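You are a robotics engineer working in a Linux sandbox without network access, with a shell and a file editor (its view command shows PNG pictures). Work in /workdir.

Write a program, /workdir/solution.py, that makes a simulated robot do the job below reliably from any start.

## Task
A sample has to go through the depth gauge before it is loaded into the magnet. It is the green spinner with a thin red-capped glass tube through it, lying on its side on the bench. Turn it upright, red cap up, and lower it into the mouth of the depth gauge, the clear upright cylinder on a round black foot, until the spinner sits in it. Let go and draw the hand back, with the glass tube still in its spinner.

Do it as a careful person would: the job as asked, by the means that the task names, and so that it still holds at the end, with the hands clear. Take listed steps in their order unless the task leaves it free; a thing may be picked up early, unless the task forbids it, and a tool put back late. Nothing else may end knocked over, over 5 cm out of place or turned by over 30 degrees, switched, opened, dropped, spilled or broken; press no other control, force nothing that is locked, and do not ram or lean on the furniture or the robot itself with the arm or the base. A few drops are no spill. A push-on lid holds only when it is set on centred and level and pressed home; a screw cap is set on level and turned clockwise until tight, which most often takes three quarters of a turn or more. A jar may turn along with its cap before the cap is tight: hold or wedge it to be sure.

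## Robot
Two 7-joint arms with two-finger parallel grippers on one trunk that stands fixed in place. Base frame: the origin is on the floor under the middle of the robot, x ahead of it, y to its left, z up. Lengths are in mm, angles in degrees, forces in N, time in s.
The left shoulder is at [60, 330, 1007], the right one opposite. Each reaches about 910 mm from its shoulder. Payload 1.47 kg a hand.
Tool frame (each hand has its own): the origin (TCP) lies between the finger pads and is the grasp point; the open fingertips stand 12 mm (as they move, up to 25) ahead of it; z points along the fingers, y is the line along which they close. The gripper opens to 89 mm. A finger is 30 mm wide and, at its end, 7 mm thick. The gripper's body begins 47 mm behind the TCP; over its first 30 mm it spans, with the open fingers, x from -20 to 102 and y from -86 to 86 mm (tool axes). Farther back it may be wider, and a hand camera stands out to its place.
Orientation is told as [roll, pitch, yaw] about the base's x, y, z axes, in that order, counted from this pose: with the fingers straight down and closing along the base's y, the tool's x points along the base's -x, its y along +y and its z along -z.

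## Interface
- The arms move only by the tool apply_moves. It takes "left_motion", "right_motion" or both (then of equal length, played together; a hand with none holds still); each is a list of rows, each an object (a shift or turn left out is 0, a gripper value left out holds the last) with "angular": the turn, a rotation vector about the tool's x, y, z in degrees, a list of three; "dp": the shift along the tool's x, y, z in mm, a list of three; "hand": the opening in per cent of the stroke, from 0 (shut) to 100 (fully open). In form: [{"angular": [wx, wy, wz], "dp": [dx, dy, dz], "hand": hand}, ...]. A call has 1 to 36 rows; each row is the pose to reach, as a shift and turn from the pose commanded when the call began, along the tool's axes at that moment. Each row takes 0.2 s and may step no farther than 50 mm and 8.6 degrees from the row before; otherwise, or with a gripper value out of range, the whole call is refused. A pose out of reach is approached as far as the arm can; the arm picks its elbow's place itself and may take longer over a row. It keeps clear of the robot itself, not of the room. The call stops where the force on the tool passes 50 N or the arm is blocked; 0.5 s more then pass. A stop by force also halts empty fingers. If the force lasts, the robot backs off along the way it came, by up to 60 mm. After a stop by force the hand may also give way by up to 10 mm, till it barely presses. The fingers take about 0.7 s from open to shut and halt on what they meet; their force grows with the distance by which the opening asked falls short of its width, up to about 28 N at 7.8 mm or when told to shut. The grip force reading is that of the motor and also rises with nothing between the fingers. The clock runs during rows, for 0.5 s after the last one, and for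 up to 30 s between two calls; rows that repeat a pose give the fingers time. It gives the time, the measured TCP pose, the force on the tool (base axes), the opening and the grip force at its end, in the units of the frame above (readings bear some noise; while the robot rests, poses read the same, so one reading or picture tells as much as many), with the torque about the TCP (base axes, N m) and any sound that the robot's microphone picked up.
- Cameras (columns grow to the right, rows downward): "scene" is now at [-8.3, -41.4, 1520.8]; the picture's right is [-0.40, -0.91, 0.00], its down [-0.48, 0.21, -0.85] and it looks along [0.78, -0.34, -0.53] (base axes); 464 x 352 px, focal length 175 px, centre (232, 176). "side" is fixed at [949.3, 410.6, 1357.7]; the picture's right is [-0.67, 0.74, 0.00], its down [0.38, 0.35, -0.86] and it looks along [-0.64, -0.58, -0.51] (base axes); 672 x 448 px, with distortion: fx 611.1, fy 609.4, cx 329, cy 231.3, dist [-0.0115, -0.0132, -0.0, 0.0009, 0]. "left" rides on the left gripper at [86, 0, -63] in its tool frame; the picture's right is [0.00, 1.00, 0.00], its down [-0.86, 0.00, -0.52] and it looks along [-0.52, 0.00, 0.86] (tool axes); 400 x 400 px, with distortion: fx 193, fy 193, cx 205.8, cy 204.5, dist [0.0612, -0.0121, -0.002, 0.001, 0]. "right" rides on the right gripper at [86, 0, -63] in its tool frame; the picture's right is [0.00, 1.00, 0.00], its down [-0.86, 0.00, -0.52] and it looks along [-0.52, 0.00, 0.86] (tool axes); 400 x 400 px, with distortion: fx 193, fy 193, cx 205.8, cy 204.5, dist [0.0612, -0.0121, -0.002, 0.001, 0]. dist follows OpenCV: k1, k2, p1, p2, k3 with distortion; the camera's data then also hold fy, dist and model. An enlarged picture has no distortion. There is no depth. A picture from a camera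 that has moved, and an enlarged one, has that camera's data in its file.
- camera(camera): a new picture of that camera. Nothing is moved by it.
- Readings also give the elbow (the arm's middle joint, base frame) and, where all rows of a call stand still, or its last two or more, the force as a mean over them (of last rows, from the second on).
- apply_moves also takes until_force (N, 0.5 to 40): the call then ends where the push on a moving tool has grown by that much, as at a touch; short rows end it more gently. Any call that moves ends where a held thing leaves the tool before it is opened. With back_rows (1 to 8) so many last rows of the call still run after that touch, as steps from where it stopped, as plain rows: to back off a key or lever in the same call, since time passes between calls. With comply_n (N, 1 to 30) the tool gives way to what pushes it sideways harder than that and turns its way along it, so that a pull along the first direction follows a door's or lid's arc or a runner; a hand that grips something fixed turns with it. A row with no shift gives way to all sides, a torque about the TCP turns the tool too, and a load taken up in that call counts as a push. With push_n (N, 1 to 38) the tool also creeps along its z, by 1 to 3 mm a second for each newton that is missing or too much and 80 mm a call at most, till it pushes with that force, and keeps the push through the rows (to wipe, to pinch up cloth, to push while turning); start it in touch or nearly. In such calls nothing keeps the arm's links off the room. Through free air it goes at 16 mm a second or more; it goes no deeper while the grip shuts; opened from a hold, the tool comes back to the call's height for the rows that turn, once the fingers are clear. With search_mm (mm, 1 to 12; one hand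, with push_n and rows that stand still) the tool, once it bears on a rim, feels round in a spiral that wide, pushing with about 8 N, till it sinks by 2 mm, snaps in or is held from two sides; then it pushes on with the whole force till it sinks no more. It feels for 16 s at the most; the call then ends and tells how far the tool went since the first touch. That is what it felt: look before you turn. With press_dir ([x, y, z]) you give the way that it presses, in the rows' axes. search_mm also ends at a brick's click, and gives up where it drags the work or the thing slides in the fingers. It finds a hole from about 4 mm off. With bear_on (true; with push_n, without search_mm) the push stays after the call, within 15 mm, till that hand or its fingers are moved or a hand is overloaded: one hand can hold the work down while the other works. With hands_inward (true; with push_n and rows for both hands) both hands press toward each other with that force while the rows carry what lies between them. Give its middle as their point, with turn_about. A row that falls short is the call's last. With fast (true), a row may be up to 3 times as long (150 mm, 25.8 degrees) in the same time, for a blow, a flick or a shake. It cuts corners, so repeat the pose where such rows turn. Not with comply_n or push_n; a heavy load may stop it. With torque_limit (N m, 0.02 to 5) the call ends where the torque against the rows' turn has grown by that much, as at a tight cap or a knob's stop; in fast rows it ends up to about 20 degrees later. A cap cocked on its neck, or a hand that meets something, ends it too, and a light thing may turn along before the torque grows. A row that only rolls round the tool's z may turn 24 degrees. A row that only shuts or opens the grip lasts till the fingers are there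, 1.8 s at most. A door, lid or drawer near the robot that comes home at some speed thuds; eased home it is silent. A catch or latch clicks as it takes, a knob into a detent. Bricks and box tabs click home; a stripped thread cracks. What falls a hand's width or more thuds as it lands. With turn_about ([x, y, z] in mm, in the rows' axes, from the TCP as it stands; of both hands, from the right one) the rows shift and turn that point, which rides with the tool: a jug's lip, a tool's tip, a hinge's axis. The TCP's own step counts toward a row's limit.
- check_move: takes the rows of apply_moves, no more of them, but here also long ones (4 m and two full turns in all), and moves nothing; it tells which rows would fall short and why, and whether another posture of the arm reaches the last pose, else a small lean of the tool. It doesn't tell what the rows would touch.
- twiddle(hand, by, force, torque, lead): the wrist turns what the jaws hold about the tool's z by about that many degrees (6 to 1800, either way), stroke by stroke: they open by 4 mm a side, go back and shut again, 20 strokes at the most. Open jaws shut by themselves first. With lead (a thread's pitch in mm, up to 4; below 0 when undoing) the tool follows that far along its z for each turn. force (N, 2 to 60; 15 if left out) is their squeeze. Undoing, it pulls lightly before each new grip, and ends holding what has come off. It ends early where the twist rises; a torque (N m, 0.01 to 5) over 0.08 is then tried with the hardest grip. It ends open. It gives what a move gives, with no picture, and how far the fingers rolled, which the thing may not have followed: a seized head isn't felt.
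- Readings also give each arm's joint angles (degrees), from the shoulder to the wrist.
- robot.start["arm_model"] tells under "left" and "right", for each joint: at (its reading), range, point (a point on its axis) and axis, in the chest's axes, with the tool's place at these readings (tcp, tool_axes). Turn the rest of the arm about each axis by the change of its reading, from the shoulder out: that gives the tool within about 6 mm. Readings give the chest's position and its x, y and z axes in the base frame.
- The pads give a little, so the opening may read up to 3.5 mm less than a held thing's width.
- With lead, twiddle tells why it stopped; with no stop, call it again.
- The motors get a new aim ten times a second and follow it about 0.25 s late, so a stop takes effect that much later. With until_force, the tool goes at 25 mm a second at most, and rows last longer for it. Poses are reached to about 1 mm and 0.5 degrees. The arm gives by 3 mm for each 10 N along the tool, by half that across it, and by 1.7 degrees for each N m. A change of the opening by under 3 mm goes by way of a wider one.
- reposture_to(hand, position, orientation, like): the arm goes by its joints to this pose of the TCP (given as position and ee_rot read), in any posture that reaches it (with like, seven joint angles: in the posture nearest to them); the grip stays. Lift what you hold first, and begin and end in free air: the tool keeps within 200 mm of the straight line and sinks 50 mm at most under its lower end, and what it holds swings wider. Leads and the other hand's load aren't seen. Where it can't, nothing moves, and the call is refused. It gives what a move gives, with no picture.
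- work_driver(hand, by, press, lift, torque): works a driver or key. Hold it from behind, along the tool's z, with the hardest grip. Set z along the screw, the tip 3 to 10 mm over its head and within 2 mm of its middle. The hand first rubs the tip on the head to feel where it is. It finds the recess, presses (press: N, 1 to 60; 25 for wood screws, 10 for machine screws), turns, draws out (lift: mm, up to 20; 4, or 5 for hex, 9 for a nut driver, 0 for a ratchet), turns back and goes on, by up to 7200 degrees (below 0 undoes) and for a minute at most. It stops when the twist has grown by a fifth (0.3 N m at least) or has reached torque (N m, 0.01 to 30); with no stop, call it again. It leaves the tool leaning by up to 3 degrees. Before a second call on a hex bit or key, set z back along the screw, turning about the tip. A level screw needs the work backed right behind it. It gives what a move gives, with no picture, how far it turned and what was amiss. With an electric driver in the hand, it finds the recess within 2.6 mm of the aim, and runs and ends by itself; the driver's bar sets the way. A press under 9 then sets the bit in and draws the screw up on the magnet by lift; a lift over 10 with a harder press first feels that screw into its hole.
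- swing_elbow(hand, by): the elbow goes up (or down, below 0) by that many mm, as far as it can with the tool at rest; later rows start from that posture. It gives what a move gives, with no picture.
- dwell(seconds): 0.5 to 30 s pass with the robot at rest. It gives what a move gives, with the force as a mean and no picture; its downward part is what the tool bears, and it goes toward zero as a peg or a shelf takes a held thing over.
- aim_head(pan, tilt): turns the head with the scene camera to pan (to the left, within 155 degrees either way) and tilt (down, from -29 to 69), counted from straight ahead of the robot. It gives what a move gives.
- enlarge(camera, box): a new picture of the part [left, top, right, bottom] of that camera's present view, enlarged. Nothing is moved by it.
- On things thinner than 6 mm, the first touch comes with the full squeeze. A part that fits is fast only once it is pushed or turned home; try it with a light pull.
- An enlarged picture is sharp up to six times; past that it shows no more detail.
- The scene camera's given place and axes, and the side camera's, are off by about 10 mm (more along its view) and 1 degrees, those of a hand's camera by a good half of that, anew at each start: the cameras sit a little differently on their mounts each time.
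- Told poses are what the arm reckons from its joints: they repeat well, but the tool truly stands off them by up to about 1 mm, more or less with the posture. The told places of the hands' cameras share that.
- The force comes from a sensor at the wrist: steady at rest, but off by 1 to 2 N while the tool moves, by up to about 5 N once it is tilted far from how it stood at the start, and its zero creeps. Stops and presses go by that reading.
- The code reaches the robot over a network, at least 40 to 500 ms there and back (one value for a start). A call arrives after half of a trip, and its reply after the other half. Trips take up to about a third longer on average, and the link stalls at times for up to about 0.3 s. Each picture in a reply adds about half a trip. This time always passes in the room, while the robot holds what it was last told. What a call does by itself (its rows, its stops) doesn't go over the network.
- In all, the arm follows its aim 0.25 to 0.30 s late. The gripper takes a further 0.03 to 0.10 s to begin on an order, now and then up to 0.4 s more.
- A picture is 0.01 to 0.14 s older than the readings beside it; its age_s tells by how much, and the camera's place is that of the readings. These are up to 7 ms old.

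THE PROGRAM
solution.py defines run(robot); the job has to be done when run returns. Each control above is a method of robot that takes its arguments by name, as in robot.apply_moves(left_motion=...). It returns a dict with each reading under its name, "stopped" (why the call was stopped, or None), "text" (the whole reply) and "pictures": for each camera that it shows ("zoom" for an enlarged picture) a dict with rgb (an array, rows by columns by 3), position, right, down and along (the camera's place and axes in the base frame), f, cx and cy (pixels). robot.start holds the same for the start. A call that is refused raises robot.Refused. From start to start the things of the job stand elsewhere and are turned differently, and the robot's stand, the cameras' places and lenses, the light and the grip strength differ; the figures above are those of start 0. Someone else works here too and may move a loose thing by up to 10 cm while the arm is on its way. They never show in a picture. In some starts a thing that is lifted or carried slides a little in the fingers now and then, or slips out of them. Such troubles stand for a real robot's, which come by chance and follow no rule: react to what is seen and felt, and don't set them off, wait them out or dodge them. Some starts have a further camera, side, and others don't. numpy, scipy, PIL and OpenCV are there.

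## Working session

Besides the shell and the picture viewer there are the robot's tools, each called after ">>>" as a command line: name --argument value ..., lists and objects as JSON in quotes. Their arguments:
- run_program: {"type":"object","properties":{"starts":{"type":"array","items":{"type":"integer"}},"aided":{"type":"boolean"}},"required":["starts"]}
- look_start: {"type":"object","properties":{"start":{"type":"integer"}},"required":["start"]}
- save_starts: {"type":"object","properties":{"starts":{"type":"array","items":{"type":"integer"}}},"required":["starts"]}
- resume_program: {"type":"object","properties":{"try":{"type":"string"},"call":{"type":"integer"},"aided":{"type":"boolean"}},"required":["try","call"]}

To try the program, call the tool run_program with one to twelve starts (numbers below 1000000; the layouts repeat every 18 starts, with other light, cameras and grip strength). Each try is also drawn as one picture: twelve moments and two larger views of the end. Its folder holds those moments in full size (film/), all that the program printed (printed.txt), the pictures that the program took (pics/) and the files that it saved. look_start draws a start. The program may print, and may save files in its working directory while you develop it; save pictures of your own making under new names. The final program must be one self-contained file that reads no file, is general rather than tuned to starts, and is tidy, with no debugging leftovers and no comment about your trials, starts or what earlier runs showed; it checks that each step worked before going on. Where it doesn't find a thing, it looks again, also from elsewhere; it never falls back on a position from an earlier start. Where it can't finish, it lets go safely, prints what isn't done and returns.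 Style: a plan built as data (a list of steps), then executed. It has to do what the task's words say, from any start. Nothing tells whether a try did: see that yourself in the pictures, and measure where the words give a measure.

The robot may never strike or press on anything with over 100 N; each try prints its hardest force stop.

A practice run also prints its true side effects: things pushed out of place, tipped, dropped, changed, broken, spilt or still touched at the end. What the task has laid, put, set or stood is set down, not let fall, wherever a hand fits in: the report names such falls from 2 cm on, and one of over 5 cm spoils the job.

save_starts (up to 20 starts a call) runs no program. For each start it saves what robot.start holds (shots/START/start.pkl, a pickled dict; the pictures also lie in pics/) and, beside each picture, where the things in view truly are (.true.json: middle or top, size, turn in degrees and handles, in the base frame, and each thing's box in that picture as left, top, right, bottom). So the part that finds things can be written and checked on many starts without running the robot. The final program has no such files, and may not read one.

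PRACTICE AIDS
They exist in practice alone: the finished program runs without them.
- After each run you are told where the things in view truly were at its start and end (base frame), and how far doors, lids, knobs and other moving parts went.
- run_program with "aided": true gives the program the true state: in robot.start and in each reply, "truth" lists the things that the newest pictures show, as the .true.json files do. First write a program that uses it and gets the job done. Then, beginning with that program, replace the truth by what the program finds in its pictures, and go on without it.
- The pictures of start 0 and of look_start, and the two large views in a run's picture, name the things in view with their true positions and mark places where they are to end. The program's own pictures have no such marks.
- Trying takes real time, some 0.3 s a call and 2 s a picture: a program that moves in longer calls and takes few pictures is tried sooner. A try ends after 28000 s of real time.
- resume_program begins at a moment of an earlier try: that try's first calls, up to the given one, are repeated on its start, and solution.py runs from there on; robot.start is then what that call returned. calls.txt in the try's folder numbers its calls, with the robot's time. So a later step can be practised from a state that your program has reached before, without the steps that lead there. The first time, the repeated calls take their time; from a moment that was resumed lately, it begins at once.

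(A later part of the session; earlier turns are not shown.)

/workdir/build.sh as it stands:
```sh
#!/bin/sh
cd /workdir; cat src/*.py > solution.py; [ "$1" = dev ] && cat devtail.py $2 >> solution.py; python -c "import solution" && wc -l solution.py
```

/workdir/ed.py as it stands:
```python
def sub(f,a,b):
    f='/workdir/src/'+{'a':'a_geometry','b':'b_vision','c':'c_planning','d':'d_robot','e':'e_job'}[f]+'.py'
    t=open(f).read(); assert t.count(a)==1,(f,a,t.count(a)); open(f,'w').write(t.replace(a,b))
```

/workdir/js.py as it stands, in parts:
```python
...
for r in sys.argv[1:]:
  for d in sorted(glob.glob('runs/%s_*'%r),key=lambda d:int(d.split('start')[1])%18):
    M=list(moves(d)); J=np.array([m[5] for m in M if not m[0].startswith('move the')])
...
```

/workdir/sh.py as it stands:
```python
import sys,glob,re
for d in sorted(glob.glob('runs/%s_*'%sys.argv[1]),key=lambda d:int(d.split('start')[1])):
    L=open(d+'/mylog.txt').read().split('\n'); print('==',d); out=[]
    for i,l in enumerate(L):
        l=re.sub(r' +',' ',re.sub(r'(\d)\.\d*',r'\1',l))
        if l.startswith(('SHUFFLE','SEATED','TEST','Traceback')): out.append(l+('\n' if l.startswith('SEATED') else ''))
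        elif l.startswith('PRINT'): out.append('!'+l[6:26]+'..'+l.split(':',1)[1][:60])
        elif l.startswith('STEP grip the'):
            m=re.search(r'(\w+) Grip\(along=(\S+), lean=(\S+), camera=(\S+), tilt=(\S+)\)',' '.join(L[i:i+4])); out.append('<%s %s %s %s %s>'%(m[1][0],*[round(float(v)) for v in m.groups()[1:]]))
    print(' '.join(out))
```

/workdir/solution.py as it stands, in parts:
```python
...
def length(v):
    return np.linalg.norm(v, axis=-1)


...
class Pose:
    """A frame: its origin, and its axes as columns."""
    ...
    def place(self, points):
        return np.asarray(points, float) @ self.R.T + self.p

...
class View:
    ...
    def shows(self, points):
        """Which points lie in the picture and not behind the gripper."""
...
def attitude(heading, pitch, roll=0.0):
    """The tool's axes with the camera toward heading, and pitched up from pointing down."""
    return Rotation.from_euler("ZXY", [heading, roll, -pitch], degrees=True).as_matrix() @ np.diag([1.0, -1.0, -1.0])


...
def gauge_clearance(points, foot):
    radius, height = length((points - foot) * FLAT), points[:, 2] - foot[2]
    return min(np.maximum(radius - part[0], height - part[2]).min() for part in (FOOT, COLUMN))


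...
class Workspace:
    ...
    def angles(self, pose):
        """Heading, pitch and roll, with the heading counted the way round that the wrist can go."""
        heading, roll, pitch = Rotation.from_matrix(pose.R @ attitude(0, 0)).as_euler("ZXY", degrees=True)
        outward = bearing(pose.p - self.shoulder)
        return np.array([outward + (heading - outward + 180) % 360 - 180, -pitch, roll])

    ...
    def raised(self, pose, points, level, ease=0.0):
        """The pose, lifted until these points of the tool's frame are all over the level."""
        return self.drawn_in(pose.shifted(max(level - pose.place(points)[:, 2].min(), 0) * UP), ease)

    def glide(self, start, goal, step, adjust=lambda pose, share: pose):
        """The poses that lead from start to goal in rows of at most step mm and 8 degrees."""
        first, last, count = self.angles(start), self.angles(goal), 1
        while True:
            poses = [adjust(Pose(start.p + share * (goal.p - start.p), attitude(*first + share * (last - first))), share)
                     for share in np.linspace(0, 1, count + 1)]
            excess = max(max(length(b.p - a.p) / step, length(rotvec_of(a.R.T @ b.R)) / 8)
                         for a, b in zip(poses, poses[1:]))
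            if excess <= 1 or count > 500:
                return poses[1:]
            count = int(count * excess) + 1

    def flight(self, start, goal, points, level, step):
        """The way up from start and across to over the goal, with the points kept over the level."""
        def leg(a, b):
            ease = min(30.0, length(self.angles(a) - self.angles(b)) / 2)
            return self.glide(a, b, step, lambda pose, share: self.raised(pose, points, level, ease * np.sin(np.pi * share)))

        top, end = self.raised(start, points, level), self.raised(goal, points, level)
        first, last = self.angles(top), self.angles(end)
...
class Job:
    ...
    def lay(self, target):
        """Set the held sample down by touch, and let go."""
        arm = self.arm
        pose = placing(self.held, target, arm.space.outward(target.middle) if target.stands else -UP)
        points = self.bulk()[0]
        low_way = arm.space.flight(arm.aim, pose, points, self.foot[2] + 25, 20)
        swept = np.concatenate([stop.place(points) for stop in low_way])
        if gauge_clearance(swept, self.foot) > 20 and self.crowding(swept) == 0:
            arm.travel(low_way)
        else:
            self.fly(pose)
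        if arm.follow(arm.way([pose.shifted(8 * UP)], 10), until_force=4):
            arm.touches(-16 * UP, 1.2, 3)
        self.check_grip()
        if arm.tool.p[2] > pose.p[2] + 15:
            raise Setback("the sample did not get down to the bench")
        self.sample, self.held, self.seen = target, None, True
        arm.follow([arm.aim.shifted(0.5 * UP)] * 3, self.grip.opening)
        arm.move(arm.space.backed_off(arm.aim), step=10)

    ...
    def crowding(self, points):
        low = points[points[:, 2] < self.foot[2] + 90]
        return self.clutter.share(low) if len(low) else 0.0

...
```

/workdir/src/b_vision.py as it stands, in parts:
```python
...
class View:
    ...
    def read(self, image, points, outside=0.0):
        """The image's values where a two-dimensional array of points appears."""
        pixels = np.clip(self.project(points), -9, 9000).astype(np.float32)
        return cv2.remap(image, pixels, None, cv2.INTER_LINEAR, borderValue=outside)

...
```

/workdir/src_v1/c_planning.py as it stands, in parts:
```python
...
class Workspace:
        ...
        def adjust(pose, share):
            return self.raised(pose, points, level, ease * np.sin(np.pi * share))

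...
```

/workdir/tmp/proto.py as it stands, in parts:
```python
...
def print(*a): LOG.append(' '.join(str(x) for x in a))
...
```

```bash
cd /workdir && python sh.py 018; python - <<'E'
import glob,re
for d in sorted(glob.glob('runs/01[5-8]_*')):
    L=open(d+'/mylog.txt').read().split('\n')
    for i,l in enumerate(L):
        if l.startswith('TEST drop'):
            after=None
            for m in L[i+1:]:
                if m.startswith('STEP choose') : break
                k=re.search(r'\[ *([-\d.]+) +([-\d.]+) +([-\d.]+) *\]$',m)
                if k and m.startswith('    ') and '->' in m and 'gap' in m: after=k.groups()
            print(d[5:],re.sub(r' +',' ',l[10:60]),after)
E
```

```text
== runs/018_start1
<r 30 17 1 0> TEST at [643 15 841] slide -0 TEST drop [639 -23 989] pitch -4 !Could not turn the s.. the right hand was stopped (forced slip). <r 30 17 1 0> TEST at [621 16 841] slide -0 TEST drop [635 -16 985] pitch -6 !Could not turn the s.. the right hand was stopped (forced slip). <r 30 17 1 0> TEST at [574 67 841] slide -0 TEST drop [601 35 983] pitch -6 !Could not turn the s.. the right hand was stopped (forced slip). <r 30 17 1 0> !Done: the spinner si.. the spinner sits upright in the depth gauge with its tube, 
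== runs/018_start4
<r 30 17 1 0> TEST at [692 15 841] slide 0 TEST drop [686 -24 972] pitch -12 !Could not turn the s.. the right hand was stopped (forced slip). <r 30 17 1 0> TEST at [674 78 841] slide 0 TEST drop [ 611 -9 1008] pitch 3 !Could not turn the s.. the right hand was stopped (forced slip). <r 30 17 1 0> TEST at [572 40 841] slide 0 TEST drop [599 17 973] pitch -11 !Could not turn the s.. the right hand was stopped (forced slip). <r 30 17 1 0> !Done: the spinner si.. the spinner sits upright in the depth gauge with its tube, 
== runs/018_start8
<r 30 17 1 0> TEST at [642 -35 842] slide -0 TEST drop [ 646 -69 1012] pitch 5 !Could not turn the s.. the right hand was stopped (forced slip). <r 30 17 1 0> TEST at [562 2 841] slide -0 TEST drop [ 633 -19 1029] pitch 13 !Could not turn the s.. the right hand was stopped (forced slip). <r 25 0 1 0> <r 30 17 1 0> TEST at [579 -21 841] slide -0 TEST drop [ 644 -27 1020] pitch 9 !Could not turn the s.. the right hand was stopped (forced slip). <r 30 17 1 0> !Done: the spinner si.. the spinner sits upright in the depth gauge with its tube, 
== runs/018_start15
<r 30 17 1 0> TEST at [692 14 841] slide -0 TEST drop [671 -33 979] pitch -9 !Could not turn the s.. the right hand was stopped (forced slip). <r 30 17 1 0> TEST at [662 13 841] slide -0 TEST drop [640 -37 992 ] pitch -3 !Could not turn the s.. the right hand was stopped (forced slip). <r 30 17 1 0> TEST at [588 63 841] slide 0 TEST drop [607 33 973] pitch -11 !Could not turn the s.. the right hand was stopped (forced slip). !Could not measure th.. the right hand's camera does not show both things. !Could not measure th.. the right hand's camera does not show both things. !Could not measure th.. the right hand's camera does not show both things. !Not done: measure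 th.. measure the gauge and the sample from close by; choose a ha
017_start1 [650.9 -18. 978.9] pitch -9.600014349532069 ('627.', '89.', '812.')
017_start1 [616. 36.6 984.2] pitch -6.700091008211512 ('562.', '145.', '812.')
017_start1 [ 564. 64.5 1007. ] pitch 3.2000194550972076 ('585.', '27.', '811.')
017_start1 [ 592. 45.2 1024.4] pitch 10.400247916265393 ('600.', '18.', '811.')
017_start1 [582.1 34.6 991. ] pitch -5.800035094893764 ('578.', '-1.', '811.')
017_start1 [ 584.8 25.6 1001.5] pitch -3.100004712366822 ('578.', '16.', '811.')
017_start13 [697.5 -80.5 973.2] pitch -12.100000000000005 ('558.', '18.', '812.')
017_start13 [602.2 -39.5 977.4] pitch -4.40002670120013 ('608.', '15.', '812.')
017_start13 [ 621.2 -22.5 1007. ] pitch 8.500000000000002 ('590.', '23.', '812.')
017_start13 [ 632.8 -12.8 1015.9] pitch 8.000048108032571 ('569.', '2.', '812.')
017_start13 [ 640.7 -25.9 1017.7] pitch 7.800000000000002 ('610.', '-18.', '812.')
017_start13 [636.2 -46.8 991.9] pitch -3.2000437742454886 ('591.', '-23.', '812.')
017_start15 [651.2 -47.6 991.3] pitch -4.400006675274784 ('616.', '6.', '812.')
017_start15 [630.5 -28.8 996.5] pitch -2.4000000000000035 ('563.', '48.', '812.')
017_start15 [602.3 13.3 999.2] pitch -0.7999999999999979 ('615.', '89.', '12.')
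017_start16 [ 627.3 -34.3 1009.5] pitch 4.000006072579765 ('598.', '-2.', '812.')
017_start16 [ 646.9 -20.8 1021.7] pitch 9.500127851728012 ('587.', '72.', '812.')
017_start16 [ 647.1 78.7 1006.8] pitch 9.200344330276748 ('589.', '83.', '812.')
017_start16 [ 655.1 77.4 1013.3] pitch 11.100148379349585 ('541.', '84.', '812.')
017_start16 [ 626.5 74.2 1021.3] pitch 9.100218055203182 ('561.', '81.', '812.')
017_start16 [ 660.5 63.7 1039.4] pitch 18.400653451636256 ('593.', '91.', '812.')
017_start17 [649.8 -68.9 977. ] pitch -9.300013917242437 ('641.', '-32.', '812.')
017_start17 [ 630.2 -52.9 1003. ] pitch 1.6000219213039268 ('604.', '-13.', '812.')
017_start17 [ 632.5 -37.2 1007.7] pitch 3.1000424117305867 ('593.', '-18.', '812.')
017_start17 [ 650.1 -22.5 1020.8] pitch 9.40012655484196 ('592.', '-17.', '812.')
017_start17 [ 634.9 -20.8 1005.9] pitch 3.5000000000000004 ('554.', '-27.', '812.')
017_start17 [589.3 -25.9 972.6] pitch -11.70001732886668 ('535.', '-25.', '812.')
017_start2 [660.6 -42.2 984.7] pitch -6.69999999999999 ('651.', '-11.', '812.')
017_start2 [ 643. -63.7 1004.6] pitch 1.400008525936473 ('608.', '-27.', '812.')
017_start2 [ 642.4 -57.9 1001.1] pitch 0.2000000000000003 ('608.', '-39.', '812.')
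017_start2 [ 653.6 -58.2 1010.7] pitch 4.699999999999999 ('595.', '-95.', '812.')
017_start2 [ 666.1 -88.2 1008.7] pitch 3.600087500872059 ('595.', '-93.', '812.')
017_start2 [ 701.9 -65.6 1029.5] pitch 13.700000000000001 ('623.', '-87.', '812.')
017_start3 [609.7 5. 997.8] pitch -1.200007308717424 ('611.', '0.', '812.')
017_start3 [ 625.7 -24.5 1006.6] pitch 2.3999999999999986 ('583.', '-7.', '812.')
017_start3 [ 651.1 7.9 1031.9] pitch 13.700020080027425 ('553.', '-7.', '812.')
017_start3 [ 649.2 33.5 1053.8] pitch 24.00051882140542 ('644.', '36.', '812.')
017_start3 [653.6 73.9 992.3] pitch -3.500005317559975 ('577.', '30.', '812.')
017_start3 [583.5 67.3 983.2] pitch -6.600009963698775 ('567.', '-13.', '812.')
017_start4 [686. -23.3 971.8] pitch -11.900017608006468 ('681.', '32.', '812.')
017_start4 [650.9 -22.5 983.9] pitch -6.800010260023015 ('611.', '84.', '812.')
017_start4 [606.4 29. 991.1] pitch -4.100000000000002 ('186.', '69.', '12.')
017_start6 [665. 12.2 982.9] pitch -11.999999999999998 ('659.', '58.', '812.')
017_start6 [645.1 0.6 983.5] pitch -6.500000000000003 ('634.', '94.', '812.')
017_start6 [ 597.4 17.3 1001.9] pitch 1.300031669982804 ('391.', '97.', '12.')
017_start7 [ 632.1 -45.9 1010.9] pitch 4.200000000000003 ('593.', '-9.', '812.')
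017_start7 [ 630.3 -26. 1008.9] pitch 3.3000050150856133 ('667.', '-32.', '812.')
017_start7 [ 620.7 -32.5 1003.2] pitch 6.800010260023002 ('684.', '-115.', '812.')
017_start7 [ 650.1 -79.6 1001.3] pitch 0.10000015230859617 ('676.', '-220.', '812.')
017_start7 [ 677.8 -154.8 1000.2] pitch -0.5000030460350111 ('656.', '-297.', '812.')
017_start7 [ 664.3 -247.6 983.4] pitch -7.500045172669684 ('637.', '-374.', '812.')
018_start1 [639.3 -23.4 989.4] pitch -4.400006675274803 ('621.', '17.', '812.')
018_start1 [635.8 -16.4 985.4] pitch -6.300085665615007 ('574.', '67.', '812.')
018_start1 [601.5 35.5 983.4] pitch -6.500009815353656 ('563.', '72.', '812.')
018_start15 [671.6 -33.2 979.5] pitch -9.599999999999994 ('663.', '13.', '812.')
018_start15 [640.7 -37.6 992. ] pitch -3.600000000000005 ('588.', '63.', '812.')
018_start15 [607.4 33.3 973.6] pitch -11.900070432280355 ('408.', '130.', '12.')
018_start4 [686.3 -24.2 972.8] pitch -12.00001774725539 ('674.', '78.', '812.')
018_start4 [ 611.4 -9.9 1008.2] pitch 3.100004712366829 ('572.', '40.', '812.')
018_start4 [599.4 17.9 973.3] pitch -11.799999999999999 ('564.', '25.', '812.')
018_start8 [ 646. -69.6 1012.4] pitch 5.1000309072731635 ('562.', '3.', '812.')
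018_start8 [ 633.4 -19.1 1029.1] pitch 13.9 ('580.', '-18.', '812.')
018_start8 [ 644. -27.4 1020.6] pitch 9.60022959673842 ('580.', '-63.', '812.')
```

View /workdir/runs/018_start15/film.png

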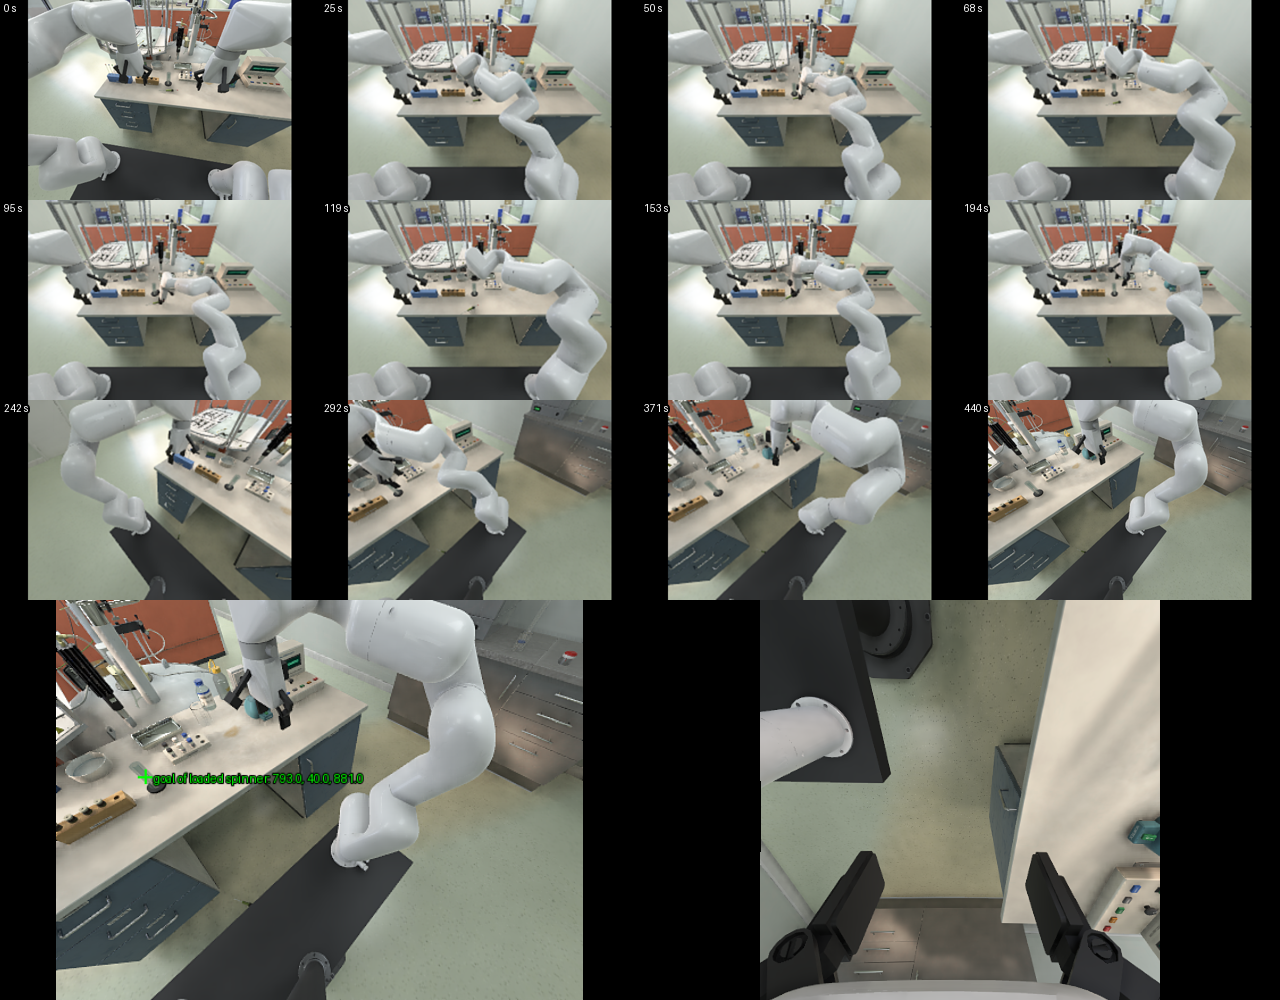

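```bash
cd /workdir && ./build.sh && python - <<'E'
import ast,re,collections
src=open('solution.py').read(); t=ast.parse(src)
names=collections.Counter(re.findall(r'[A-Za-z_]\w*',src))
defs=[]
for n in ast.walk(t):
    if isinstance(n,(ast.FunctionDef,ast.ClassDef)): defs.append(n.name)
    if isinstance(n,ast.Assign):
        for x in n.targets:
            for y in ast.walk(x):
                if isinstance(y,ast.Name): defs.append(y.id)
                if isinstance(y,ast.Attribute): defs.append(y.attr)
    if isinstance(n,(ast.Import,ast.ImportFrom)):
        defs+= [a.asname or a.name for a in n.names]
print('once:',[d for d in set(defs) if names[d]<2])
for f in ast.walk(t):
    if isinstance(f,ast.FunctionDef):
        st={y.id for y in ast.walk(f) if isinstance(y,ast.Name) and isinstance(y.ctx,ast.Store)}|{a.arg for a in f.args.args}
        ld={y.id for y in ast.walk(f) if isinstance(y,ast.Name) and isinstance(y.ctx,ast.Load)}
        u=st-ld-{'_','self'}
        if u: print(f.name,u)
for i,l in enumerate(src.split('\n'),1):
    if len(l)>120: print(i,len(l),l.strip())
print([l for l in src.split('\n') if re.search(r'open\(|pickle|truth|start \d|trial|print\(',l)])
E
```

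```text
1371 solution.py
once: ['__matmul__', 'run']
601 121 poses = [adjust(Pose(start.p + share * (goal.p - start.p), attitude(*first + share * (last - first))), share)
613 125 return self.glide(a, b, step, lambda pose, share: self.raised(pose, points, level, ease * np.sin(np.pi * share)))
679 123 return np.any([(view.read(bare, points[None])[0] > 0.5) & view.shows(points) for view, bare in self.views], axis=0)
['            print(f"Could not {step.name}: {error}.")', '        print("Done: the spinner sits upright in the depth gauge with its tube, and the hands are clear.")', '        print(f"Could not clear the hands: {error}.")', '    print("Not done: " + "; ".join(step.name for step in PLAN[index:] if step.then is None) + ".")']
```

```bash
cd /workdir && python - <<'E'
import cv2,numpy as np
try:
    print(cv2.remap(np.zeros((9,9),np.float32),np.zeros((1,40000,2),np.float32),None,cv2.INTER_LINEAR).shape)
except Exception as e: print('ERR',str(e)[:200])
from ed import sub
sub('e','''        swept = np.concatenate([stop.place(points) for stop in low_way])
        if gauge_clearance(swept, self.foot) > 20 and self.crowding(swept) == 0:
''','''        swept = [stop.place(points) for stop in low_way]
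        if all(gauge_clearance(cloud, self.foot) > 20 and self.crowding(cloud) == 0 for cloud in swept):
''')
sub('c','''        first, last, count = self.angles(start), self.angles(goal), 1
        while True:
            poses = [adjust(Pose(start.p + share * (goal.p - start.p), attitude(*first + share * (last - first))), share)
''','''        first, count = self.angles(start), 1
        shift, swing = goal.p - start.p, self.angles(goal) - first
        while True:
            poses = [adjust(Pose(start.p + share * shift, attitude(*first + share * swing)), share)
''')
sub('c','''        def leg(a, b):
            ease = min(30.0, length(self.angles(a) - self.angles(b)) / 2)
            return self.glide(a, b, step, lambda pose, share: self.raised(pose, points, level, ease * np.sin(np.pi * share)))
''','''        def leg(a, b):
            ease = min(30.0, length(self.angles(a) - self.angles(b)) / 2)
            return self.glide(a, b, step,
                              lambda pose, share: self.raised(pose, points, level, ease * np.sin(np.pi * share)))
''')
sub('c','''        return np.any([(view.read(bare, points[None])[0] > 0.5) & view.shows(points) for view, bare in self.views], axis=0)
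''','''        return np.any([(view.read(bare, points[None])[0] > 0.5) & view.shows(points)
                       for view, bare in self.views], axis=0)
''')
E
./build.sh && awk 'length>120' solution.py; grep -n -B3 '^# ------' solution.py | head -40
```

```text
ERR OpenCV(4.12.0) /io/opencv/modules/imgproc/src/imgwarp.cpp:1713: error: (-215:Assertion failed) dst.cols < SHRT_MAX && dst.rows < SHRT_MAX && src.cols < SHRT_MAX && src.rows < SHRT_MAX in function 'rem
1374 solution.py
30-HANGING = HEAD[2] - CAP_NECK[1]  # the slide of a loose tube that hangs by its cap
31-
32-
33:# ---------------------------------------------------------------------------- geometry
--
125-    return np.sqrt(55.0 ** 2 - (gap / 2 - 9.0) ** 2) - 30.05
126-
127-
128:# ---------------------------------------------------------------------------- pictures
--
207-        return self.rays(pixels + offset[:, None] * across), found
208-
209-
210:# ---------------------------------------------------------------------------- outlines
--
400-    return mount(x), match.get("dark", 0)
401-
402-
403:# ---------------------------------------------------------------------------- searching
--
477-
478-
479-
480:# ---------------------------------------------------------------------------- poses of a hand
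--
687-        return np.mean((shown >= 2) & ~self.free(points))
688-
689-
690:# ---------------------------------------------------------------------------- the robot
--
849-            self.settle()
850-
851-
852:# ---------------------------------------------------------------------------- finding the things
--
887-    return next((thing for thing in findings if thing is not None), None)
888-
889-
890:# ---------------------------------------------------------------------------- the job
```

>>> run_program --starts '[50,51,52,53,54,55,56,57,58,59,60,61]'

```text
start 50: the program ran to its end; ended at 76 s after 54 calls; force stops 0; side effects: none; picture: runs/019_start50/film.png
truly, at the start (base frame, mm): loaded spinner middle [684.0, 14.0, 811.0], turned 0.0 degrees; depth gauge top [727.0, 40.0, 881.0], turned -90.0 degrees
truly, at the end (base frame, mm): loaded spinner middle [728.0, 40.0, 918.0], turned 88.0 degrees; depth gauge top [727.0, 40.0, 881.0], turned -90.0 degrees
Done: the spinner sits upright in the depth gauge with its tube, and the hands are clear.

start 51: the program ran to its end; ended at 81 s after 58 calls; force stops 0; side effects: none; picture: runs/019_start51/film.png
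truly, at the start (base frame, mm): loaded spinner middle [693.0, 15.0, 811.0], turned -11.0 degrees; depth gauge top [793.0, 40.0, 881.0], turned -90.0 degrees
truly, at the end (base frame, mm): loaded spinner middle [793.0, 40.0, 918.0], turned 41.0 degrees; depth gauge top [793.0, 40.0, 881.0], turned -90.0 degrees; tube cap middle [768.0, 466.0, 982.0], turned -90.0 degrees
Done: the spinner sits upright in the depth gauge with its tube, and the hands are clear.

start 52: the program ran to its end; ended at 88 s after 63 calls; force stops 0; side effects: none; picture: runs/019_start52/film.png
truly, at the start (base frame, mm): loaded spinner middle [643.0, 15.0, 811.0], turned -11.0 degrees; depth gauge top [785.0, 40.0, 881.0], turned -90.0 degrees; tube cap middle [650.0, -56.0, 817.0], turned -11.0 degrees; mounted red-capped tube middle [641.0, 30.0, 810.0], turned -11.0 degrees
truly, at the end (base frame, mm): loaded spinner middle [785.0, 41.0, 918.0], turned 42.0 degrees; depth gauge top [785.0, 40.0, 881.0], turned -90.0 degrees
Done: the spinner sits upright in the depth gauge with its tube, and the hands are clear.

start 53: the program ran to its end; ended at 88 s after 64 calls; force stops 0; side effects: none; picture: runs/019_start53/film.png
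truly, at the start (base frame, mm): loaded spinner middle [643.0, -35.0, 811.0], turned -11.0 degrees; depth gauge top [830.0, 73.0, 881.0], turned -90.0 degrees; tube cap middle [650.0, -106.0, 817.0], turned -11.0 degrees; mounted red-capped tube middle [641.0, -20.0, 810.0], turned -11.0 degrees
truly, at the end (base frame, mm): loaded spinner middle [830.0, 73.0, 918.0], turned 43.0 degrees; depth gauge top [830.0, 73.0, 881.0], turned -90.0 degrees
Done: the spinner sits upright in the depth gauge with its tube, and the hands are clear.

start 54: the program ran to its end; ended at 97 s after 55 calls; force stops 0; side effects: none; picture: runs/019_start54/film.png
truly, at the start (base frame, mm): loaded spinner middle [637.0, -36.0, 811.0], turned -1.0 degrees; depth gauge top [681.0, -10.0, 881.0], turned -90.0 degrees; tube cap middle [621.0, 416.0, 982.0], turned -90.0 degrees; bare spinner middle [636.0, 155.0, 843.0], turned -30.0 degrees; bare spinner middle [636.0, 200.0, 843.0], turned -49.0 degrees; bare spinner middle [636.0, 245.0, 843.0], turned -71.0 degrees; spinner block middle [636.0, 200.0, 828.0], turned -90.0 degrees; bare spinner middle [636.0, 290.0, 843.0], turned -90.0 degrees; tube cap middle [641.0, -107.0, 817.0], turned -1.0 degrees; tube cap middle [621.0, 448.0, 982.0], turned -90.0 degrees; empty blue-capped tube middle [621.0, 416.0, 895.0], turned -90.0 degrees; mounted red-capped tube middle [636.0, -20.0, 810.0], turned -1.0 degrees; tube cap middle [621.0, 480.0, 982.0], turned -90.0 degrees; depth gauge middle [681.0, -10.0, 865.0], turned -90.0 degrees; empty white-capped tube middle [621.0, 448.0, 895.0], turned -90.0 degrees
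truly, at the end (base frame, mm): loaded spinner middle [681.0, -10.0, 918.0], turned 72.0 degrees; depth gauge top [681.0, -10.0, 881.0], turned -90.0 degrees; tube cap middle [621.0, 416.0, 982.0], turned -90.0 degrees; tube cap middle [621.0, 448.0, 982.0], turned -90.0 degrees; tube cap middle [621.0, 480.0, 982.0], turned -90.0 degrees; tube cap middle [621.0, 512.0, 982.0], turned -90.0 degrees; empty blue-capped tube middle [621.0, 416.0, 895.0], turned -90.0 degrees; tube cap middle [621.0, 544.0, 982.0], turned -90.0 degrees; empty white-capped tube middle [621.0, 448.0, 895.0], turned -90.0 degrees; filled yellow-capped tube middle [621.0, 480.0, 895.0], turned -90.0 degrees; tube cap middle [621.0, 576.0, 982.0], turned -90.0 degrees; filled green-capped tube middle [621.0, 512.0, 895.0], turned -90.0 degrees; bare spinner middle [636.0, 290.0, 843.0], turned -90.0 degrees; bare spinner middle [636.0, 245.0, 843.0], turned -71.0 degrees; filled blue-capped tube middle [621.0, 544.0, 895.0], turned -90.0 degrees; bare spinner middle [636.0, 200.0, 843.0], turned -49.0 degrees
Done: the spinner sits upright in the depth gauge with its tube, and the hands are clear.

start 55: the program ran to its end; ended at 78 s after 60 calls; force stops 0; side effects: none; picture: runs/019_start55/film.png
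truly, at the start (base frame, mm): loaded spinner middle [643.0, 15.0, 811.0], turned -11.0 degrees; depth gauge top [830.0, 99.0, 881.0], turned -90.0 degrees; mounted red-capped tube middle [641.0, 30.0, 810.0], turned -11.0 degrees; tube cap middle [650.0, -56.0, 817.0], turned -11.0 degrees
truly, at the end (base frame, mm): loaded spinner middle [830.0, 99.0, 918.0], turned 44.0 degrees; depth gauge top [830.0, 99.0, 881.0], turned -90.0 degrees
Done: the spinner sits upright in the depth gauge with its tube, and the hands are clear.

start 56: the program ran to its end; ended at 92 s after 58 calls; force stops 0; side effects: none; picture: runs/019_start56/film.png
truly, at the start (base frame, mm): loaded spinner middle [693.0, 15.0, 811.0], turned -11.0 degrees; depth gauge top [880.0, -5.0, 881.0], turned -90.0 degrees
truly, at the end (base frame, mm): loaded spinner middle [880.0, -4.0, 918.0], turned 36.0 degrees; depth gauge top [880.0, -5.0, 881.0], turned -90.0 degrees
Done: the spinner sits upright in the depth gauge with its tube, and the hands are clear.

start 57: the program ran to its end; ended at 82 s after 63 calls; force stops 0; side effects: none; picture: runs/019_start57/film.png
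truly, at the start (base frame, mm): loaded spinner middle [643.0, 65.0, 811.0], turned -11.0 degrees; depth gauge top [736.0, 90.0, 881.0], turned -90.0 degrees; tube cap middle [650.0, -6.0, 817.0], turned -11.0 degrees; mounted red-capped tube middle [641.0, 80.0, 810.0], turned -11.0 degrees
truly, at the end (base frame, mm): loaded spinner middle [736.0, 91.0, 918.0], turned 46.0 degrees; depth gauge top [736.0, 90.0, 881.0], turned -90.0 degrees
Done: the spinner sits upright in the depth gauge with its tube, and the hands are clear.

start 58: the program ran to its end; ended at 79 s after 52 calls; force stops 0; side effects: none; picture: runs/019_start58/film.png
truly, at the start (base frame, mm): loaded spinner middle [693.0, 15.0, 811.0], turned -11.0 degrees; depth gauge top [828.0, 40.0, 881.0], turned -90.0 degrees
truly, at the end (base frame, mm): loaded spinner middle [828.0, 39.0, 918.0], turned 40.0 degrees; depth gauge top [828.0, 40.0, 881.0], turned -90.0 degrees
Done: the spinner sits upright in the depth gauge with its tube, and the hands are clear.

start 59: the program ran to its end; ended at 185 s after 101 calls; force stops 0; side effects: none; picture: runs/019_start59/film.png
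truly, at the start (base frame, mm): loaded spinner middle [693.0, 65.0, 811.0], turned -11.0 degrees; depth gauge top [880.0, 48.0, 881.0], turned -90.0 degrees; mounted red-capped tube middle [691.0, 80.0, 810.0], turned -11.0 degrees
truly, at the end (base frame, mm): loaded spinner middle [880.0, 48.0, 918.0], turned 41.0 degrees; depth gauge top [880.0, 48.0, 881.0], turned -90.0 degrees
Could not lead the tube into the gauge's mouth: the sample has slid too far in the fingers.
Done: the spinner sits upright in the depth gauge with its tube, and the hands are clear.

start 60: the program ran to its end; ended at 76 s after 57 calls; force stops 0; side effects: none; picture: runs/019_start60/film.png
truly, at the start (base frame, mm): loaded spinner middle [693.0, 65.0, 811.0], turned -11.0 degrees; depth gauge top [812.0, 90.0, 881.0], turned -90.0 degrees
truly, at the end (base frame, mm): loaded spinner middle [812.0, 91.0, 918.0], turned 43.0 degrees; depth gauge top [812.0, 90.0, 881.0], turned -90.0 degrees
Done: the spinner sits upright in the depth gauge with its tube, and the hands are clear.

start 61: the program ran to its end; ended at 89 s after 56 calls; force stops 0; side effects: none; picture: runs/019_start61/film.png
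truly, at the start (base frame, mm): loaded spinner middle [693.0, 15.0, 811.0], turned -11.0 degrees; depth gauge top [748.0, 40.0, 881.0], turned -90.0 degrees
truly, at the end (base frame, mm): loaded spinner middle [748.0, 40.0, 918.0], turned 43.0 degrees; depth gauge top [748.0, 40.0, 881.0], turned -90.0 degrees
Done: the spinner sits upright in the depth gauge with its tube, and the hands are clear.
```

View /workdir/runs/019_start59/film.png

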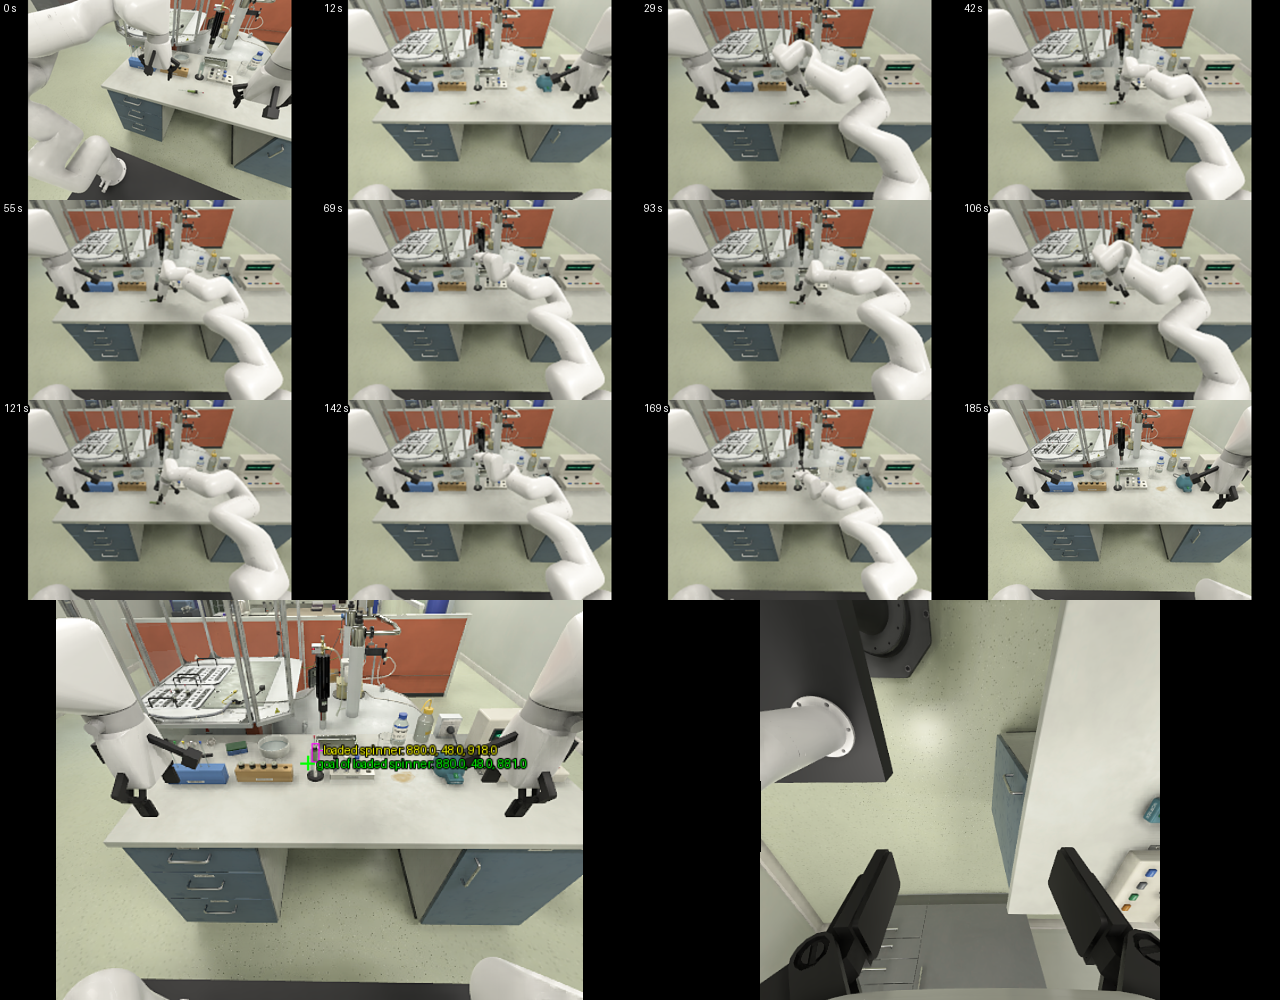

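```bash
cd /workdir && cat > last.py <<'E'
import sys,glob,cv2,numpy as np
ims=[]
for d in sorted(glob.glob('runs/%s_*'%sys.argv[1]),key=lambda d:int(d.split('start')[1])):
    f=sorted(glob.glob(d+'/pics/*.png'))[-1]; im=cv2.imread(f)
    h=400; s=min(h/im.shape[0],200/im.shape[1]); im=cv2.resize(im,None,fx=s,fy=s,interpolation=cv2.INTER_AREA)
    c=np.zeros((h,204,3),np.uint8); c[:im.shape[0],:im.shape[1]]=im[:h,:204]
    cv2.putText(c,d.split('start')[1],(3,16),0,0.55,(0,0,255),2); ims.append(c)
while len(ims)%6: ims.append(ims[0]*0)
cv2.imwrite('tmp/last_%s.png'%sys.argv[1],np.vstack([np.hstack(ims[i:i+6]) for i in range(0,len(ims),6)]))
E
python last.py 019
```

```text
(no output)
```

View /workdir/tmp/last_019.png

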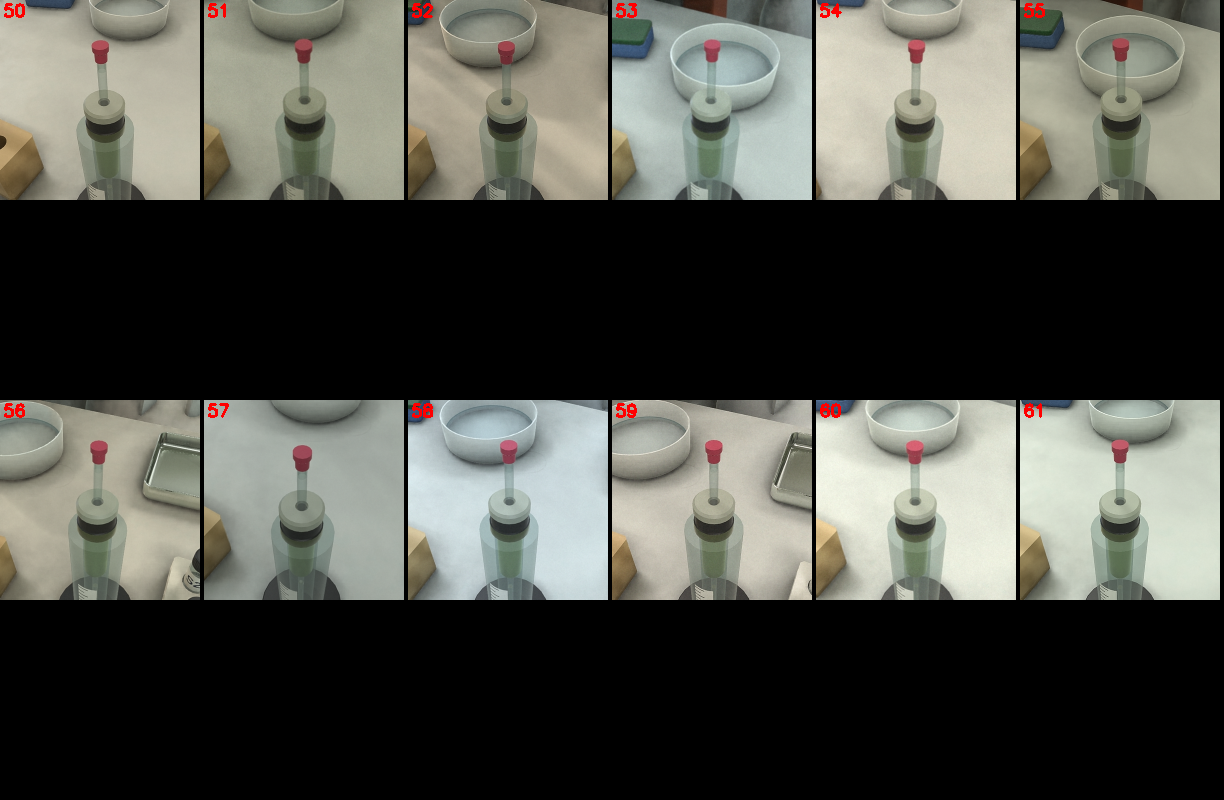

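```bash
cd /workdir && python - <<'E'
s=open('src/b_vision.py').read().rstrip('\n')+'\n'; open('src/b_vision.py','w').write(s)
E
./build.sh; python - <<'E'
import re
s=open('/workdir/solution.py').read(); print(len(re.findall(r'\n\n\n\n',s)), re.findall(r' +\n',s))
print([n%18 for n in [62,63,64,65,66,67,1008,2017,3026,4035,5044,6053]])
E
sed -i 's/h=400/h=204/' last.py
```

```text
1373 solution.py
0 []
[8, 9, 10, 11, 12, 13, 0, 1, 2, 3, 4, 5]
```

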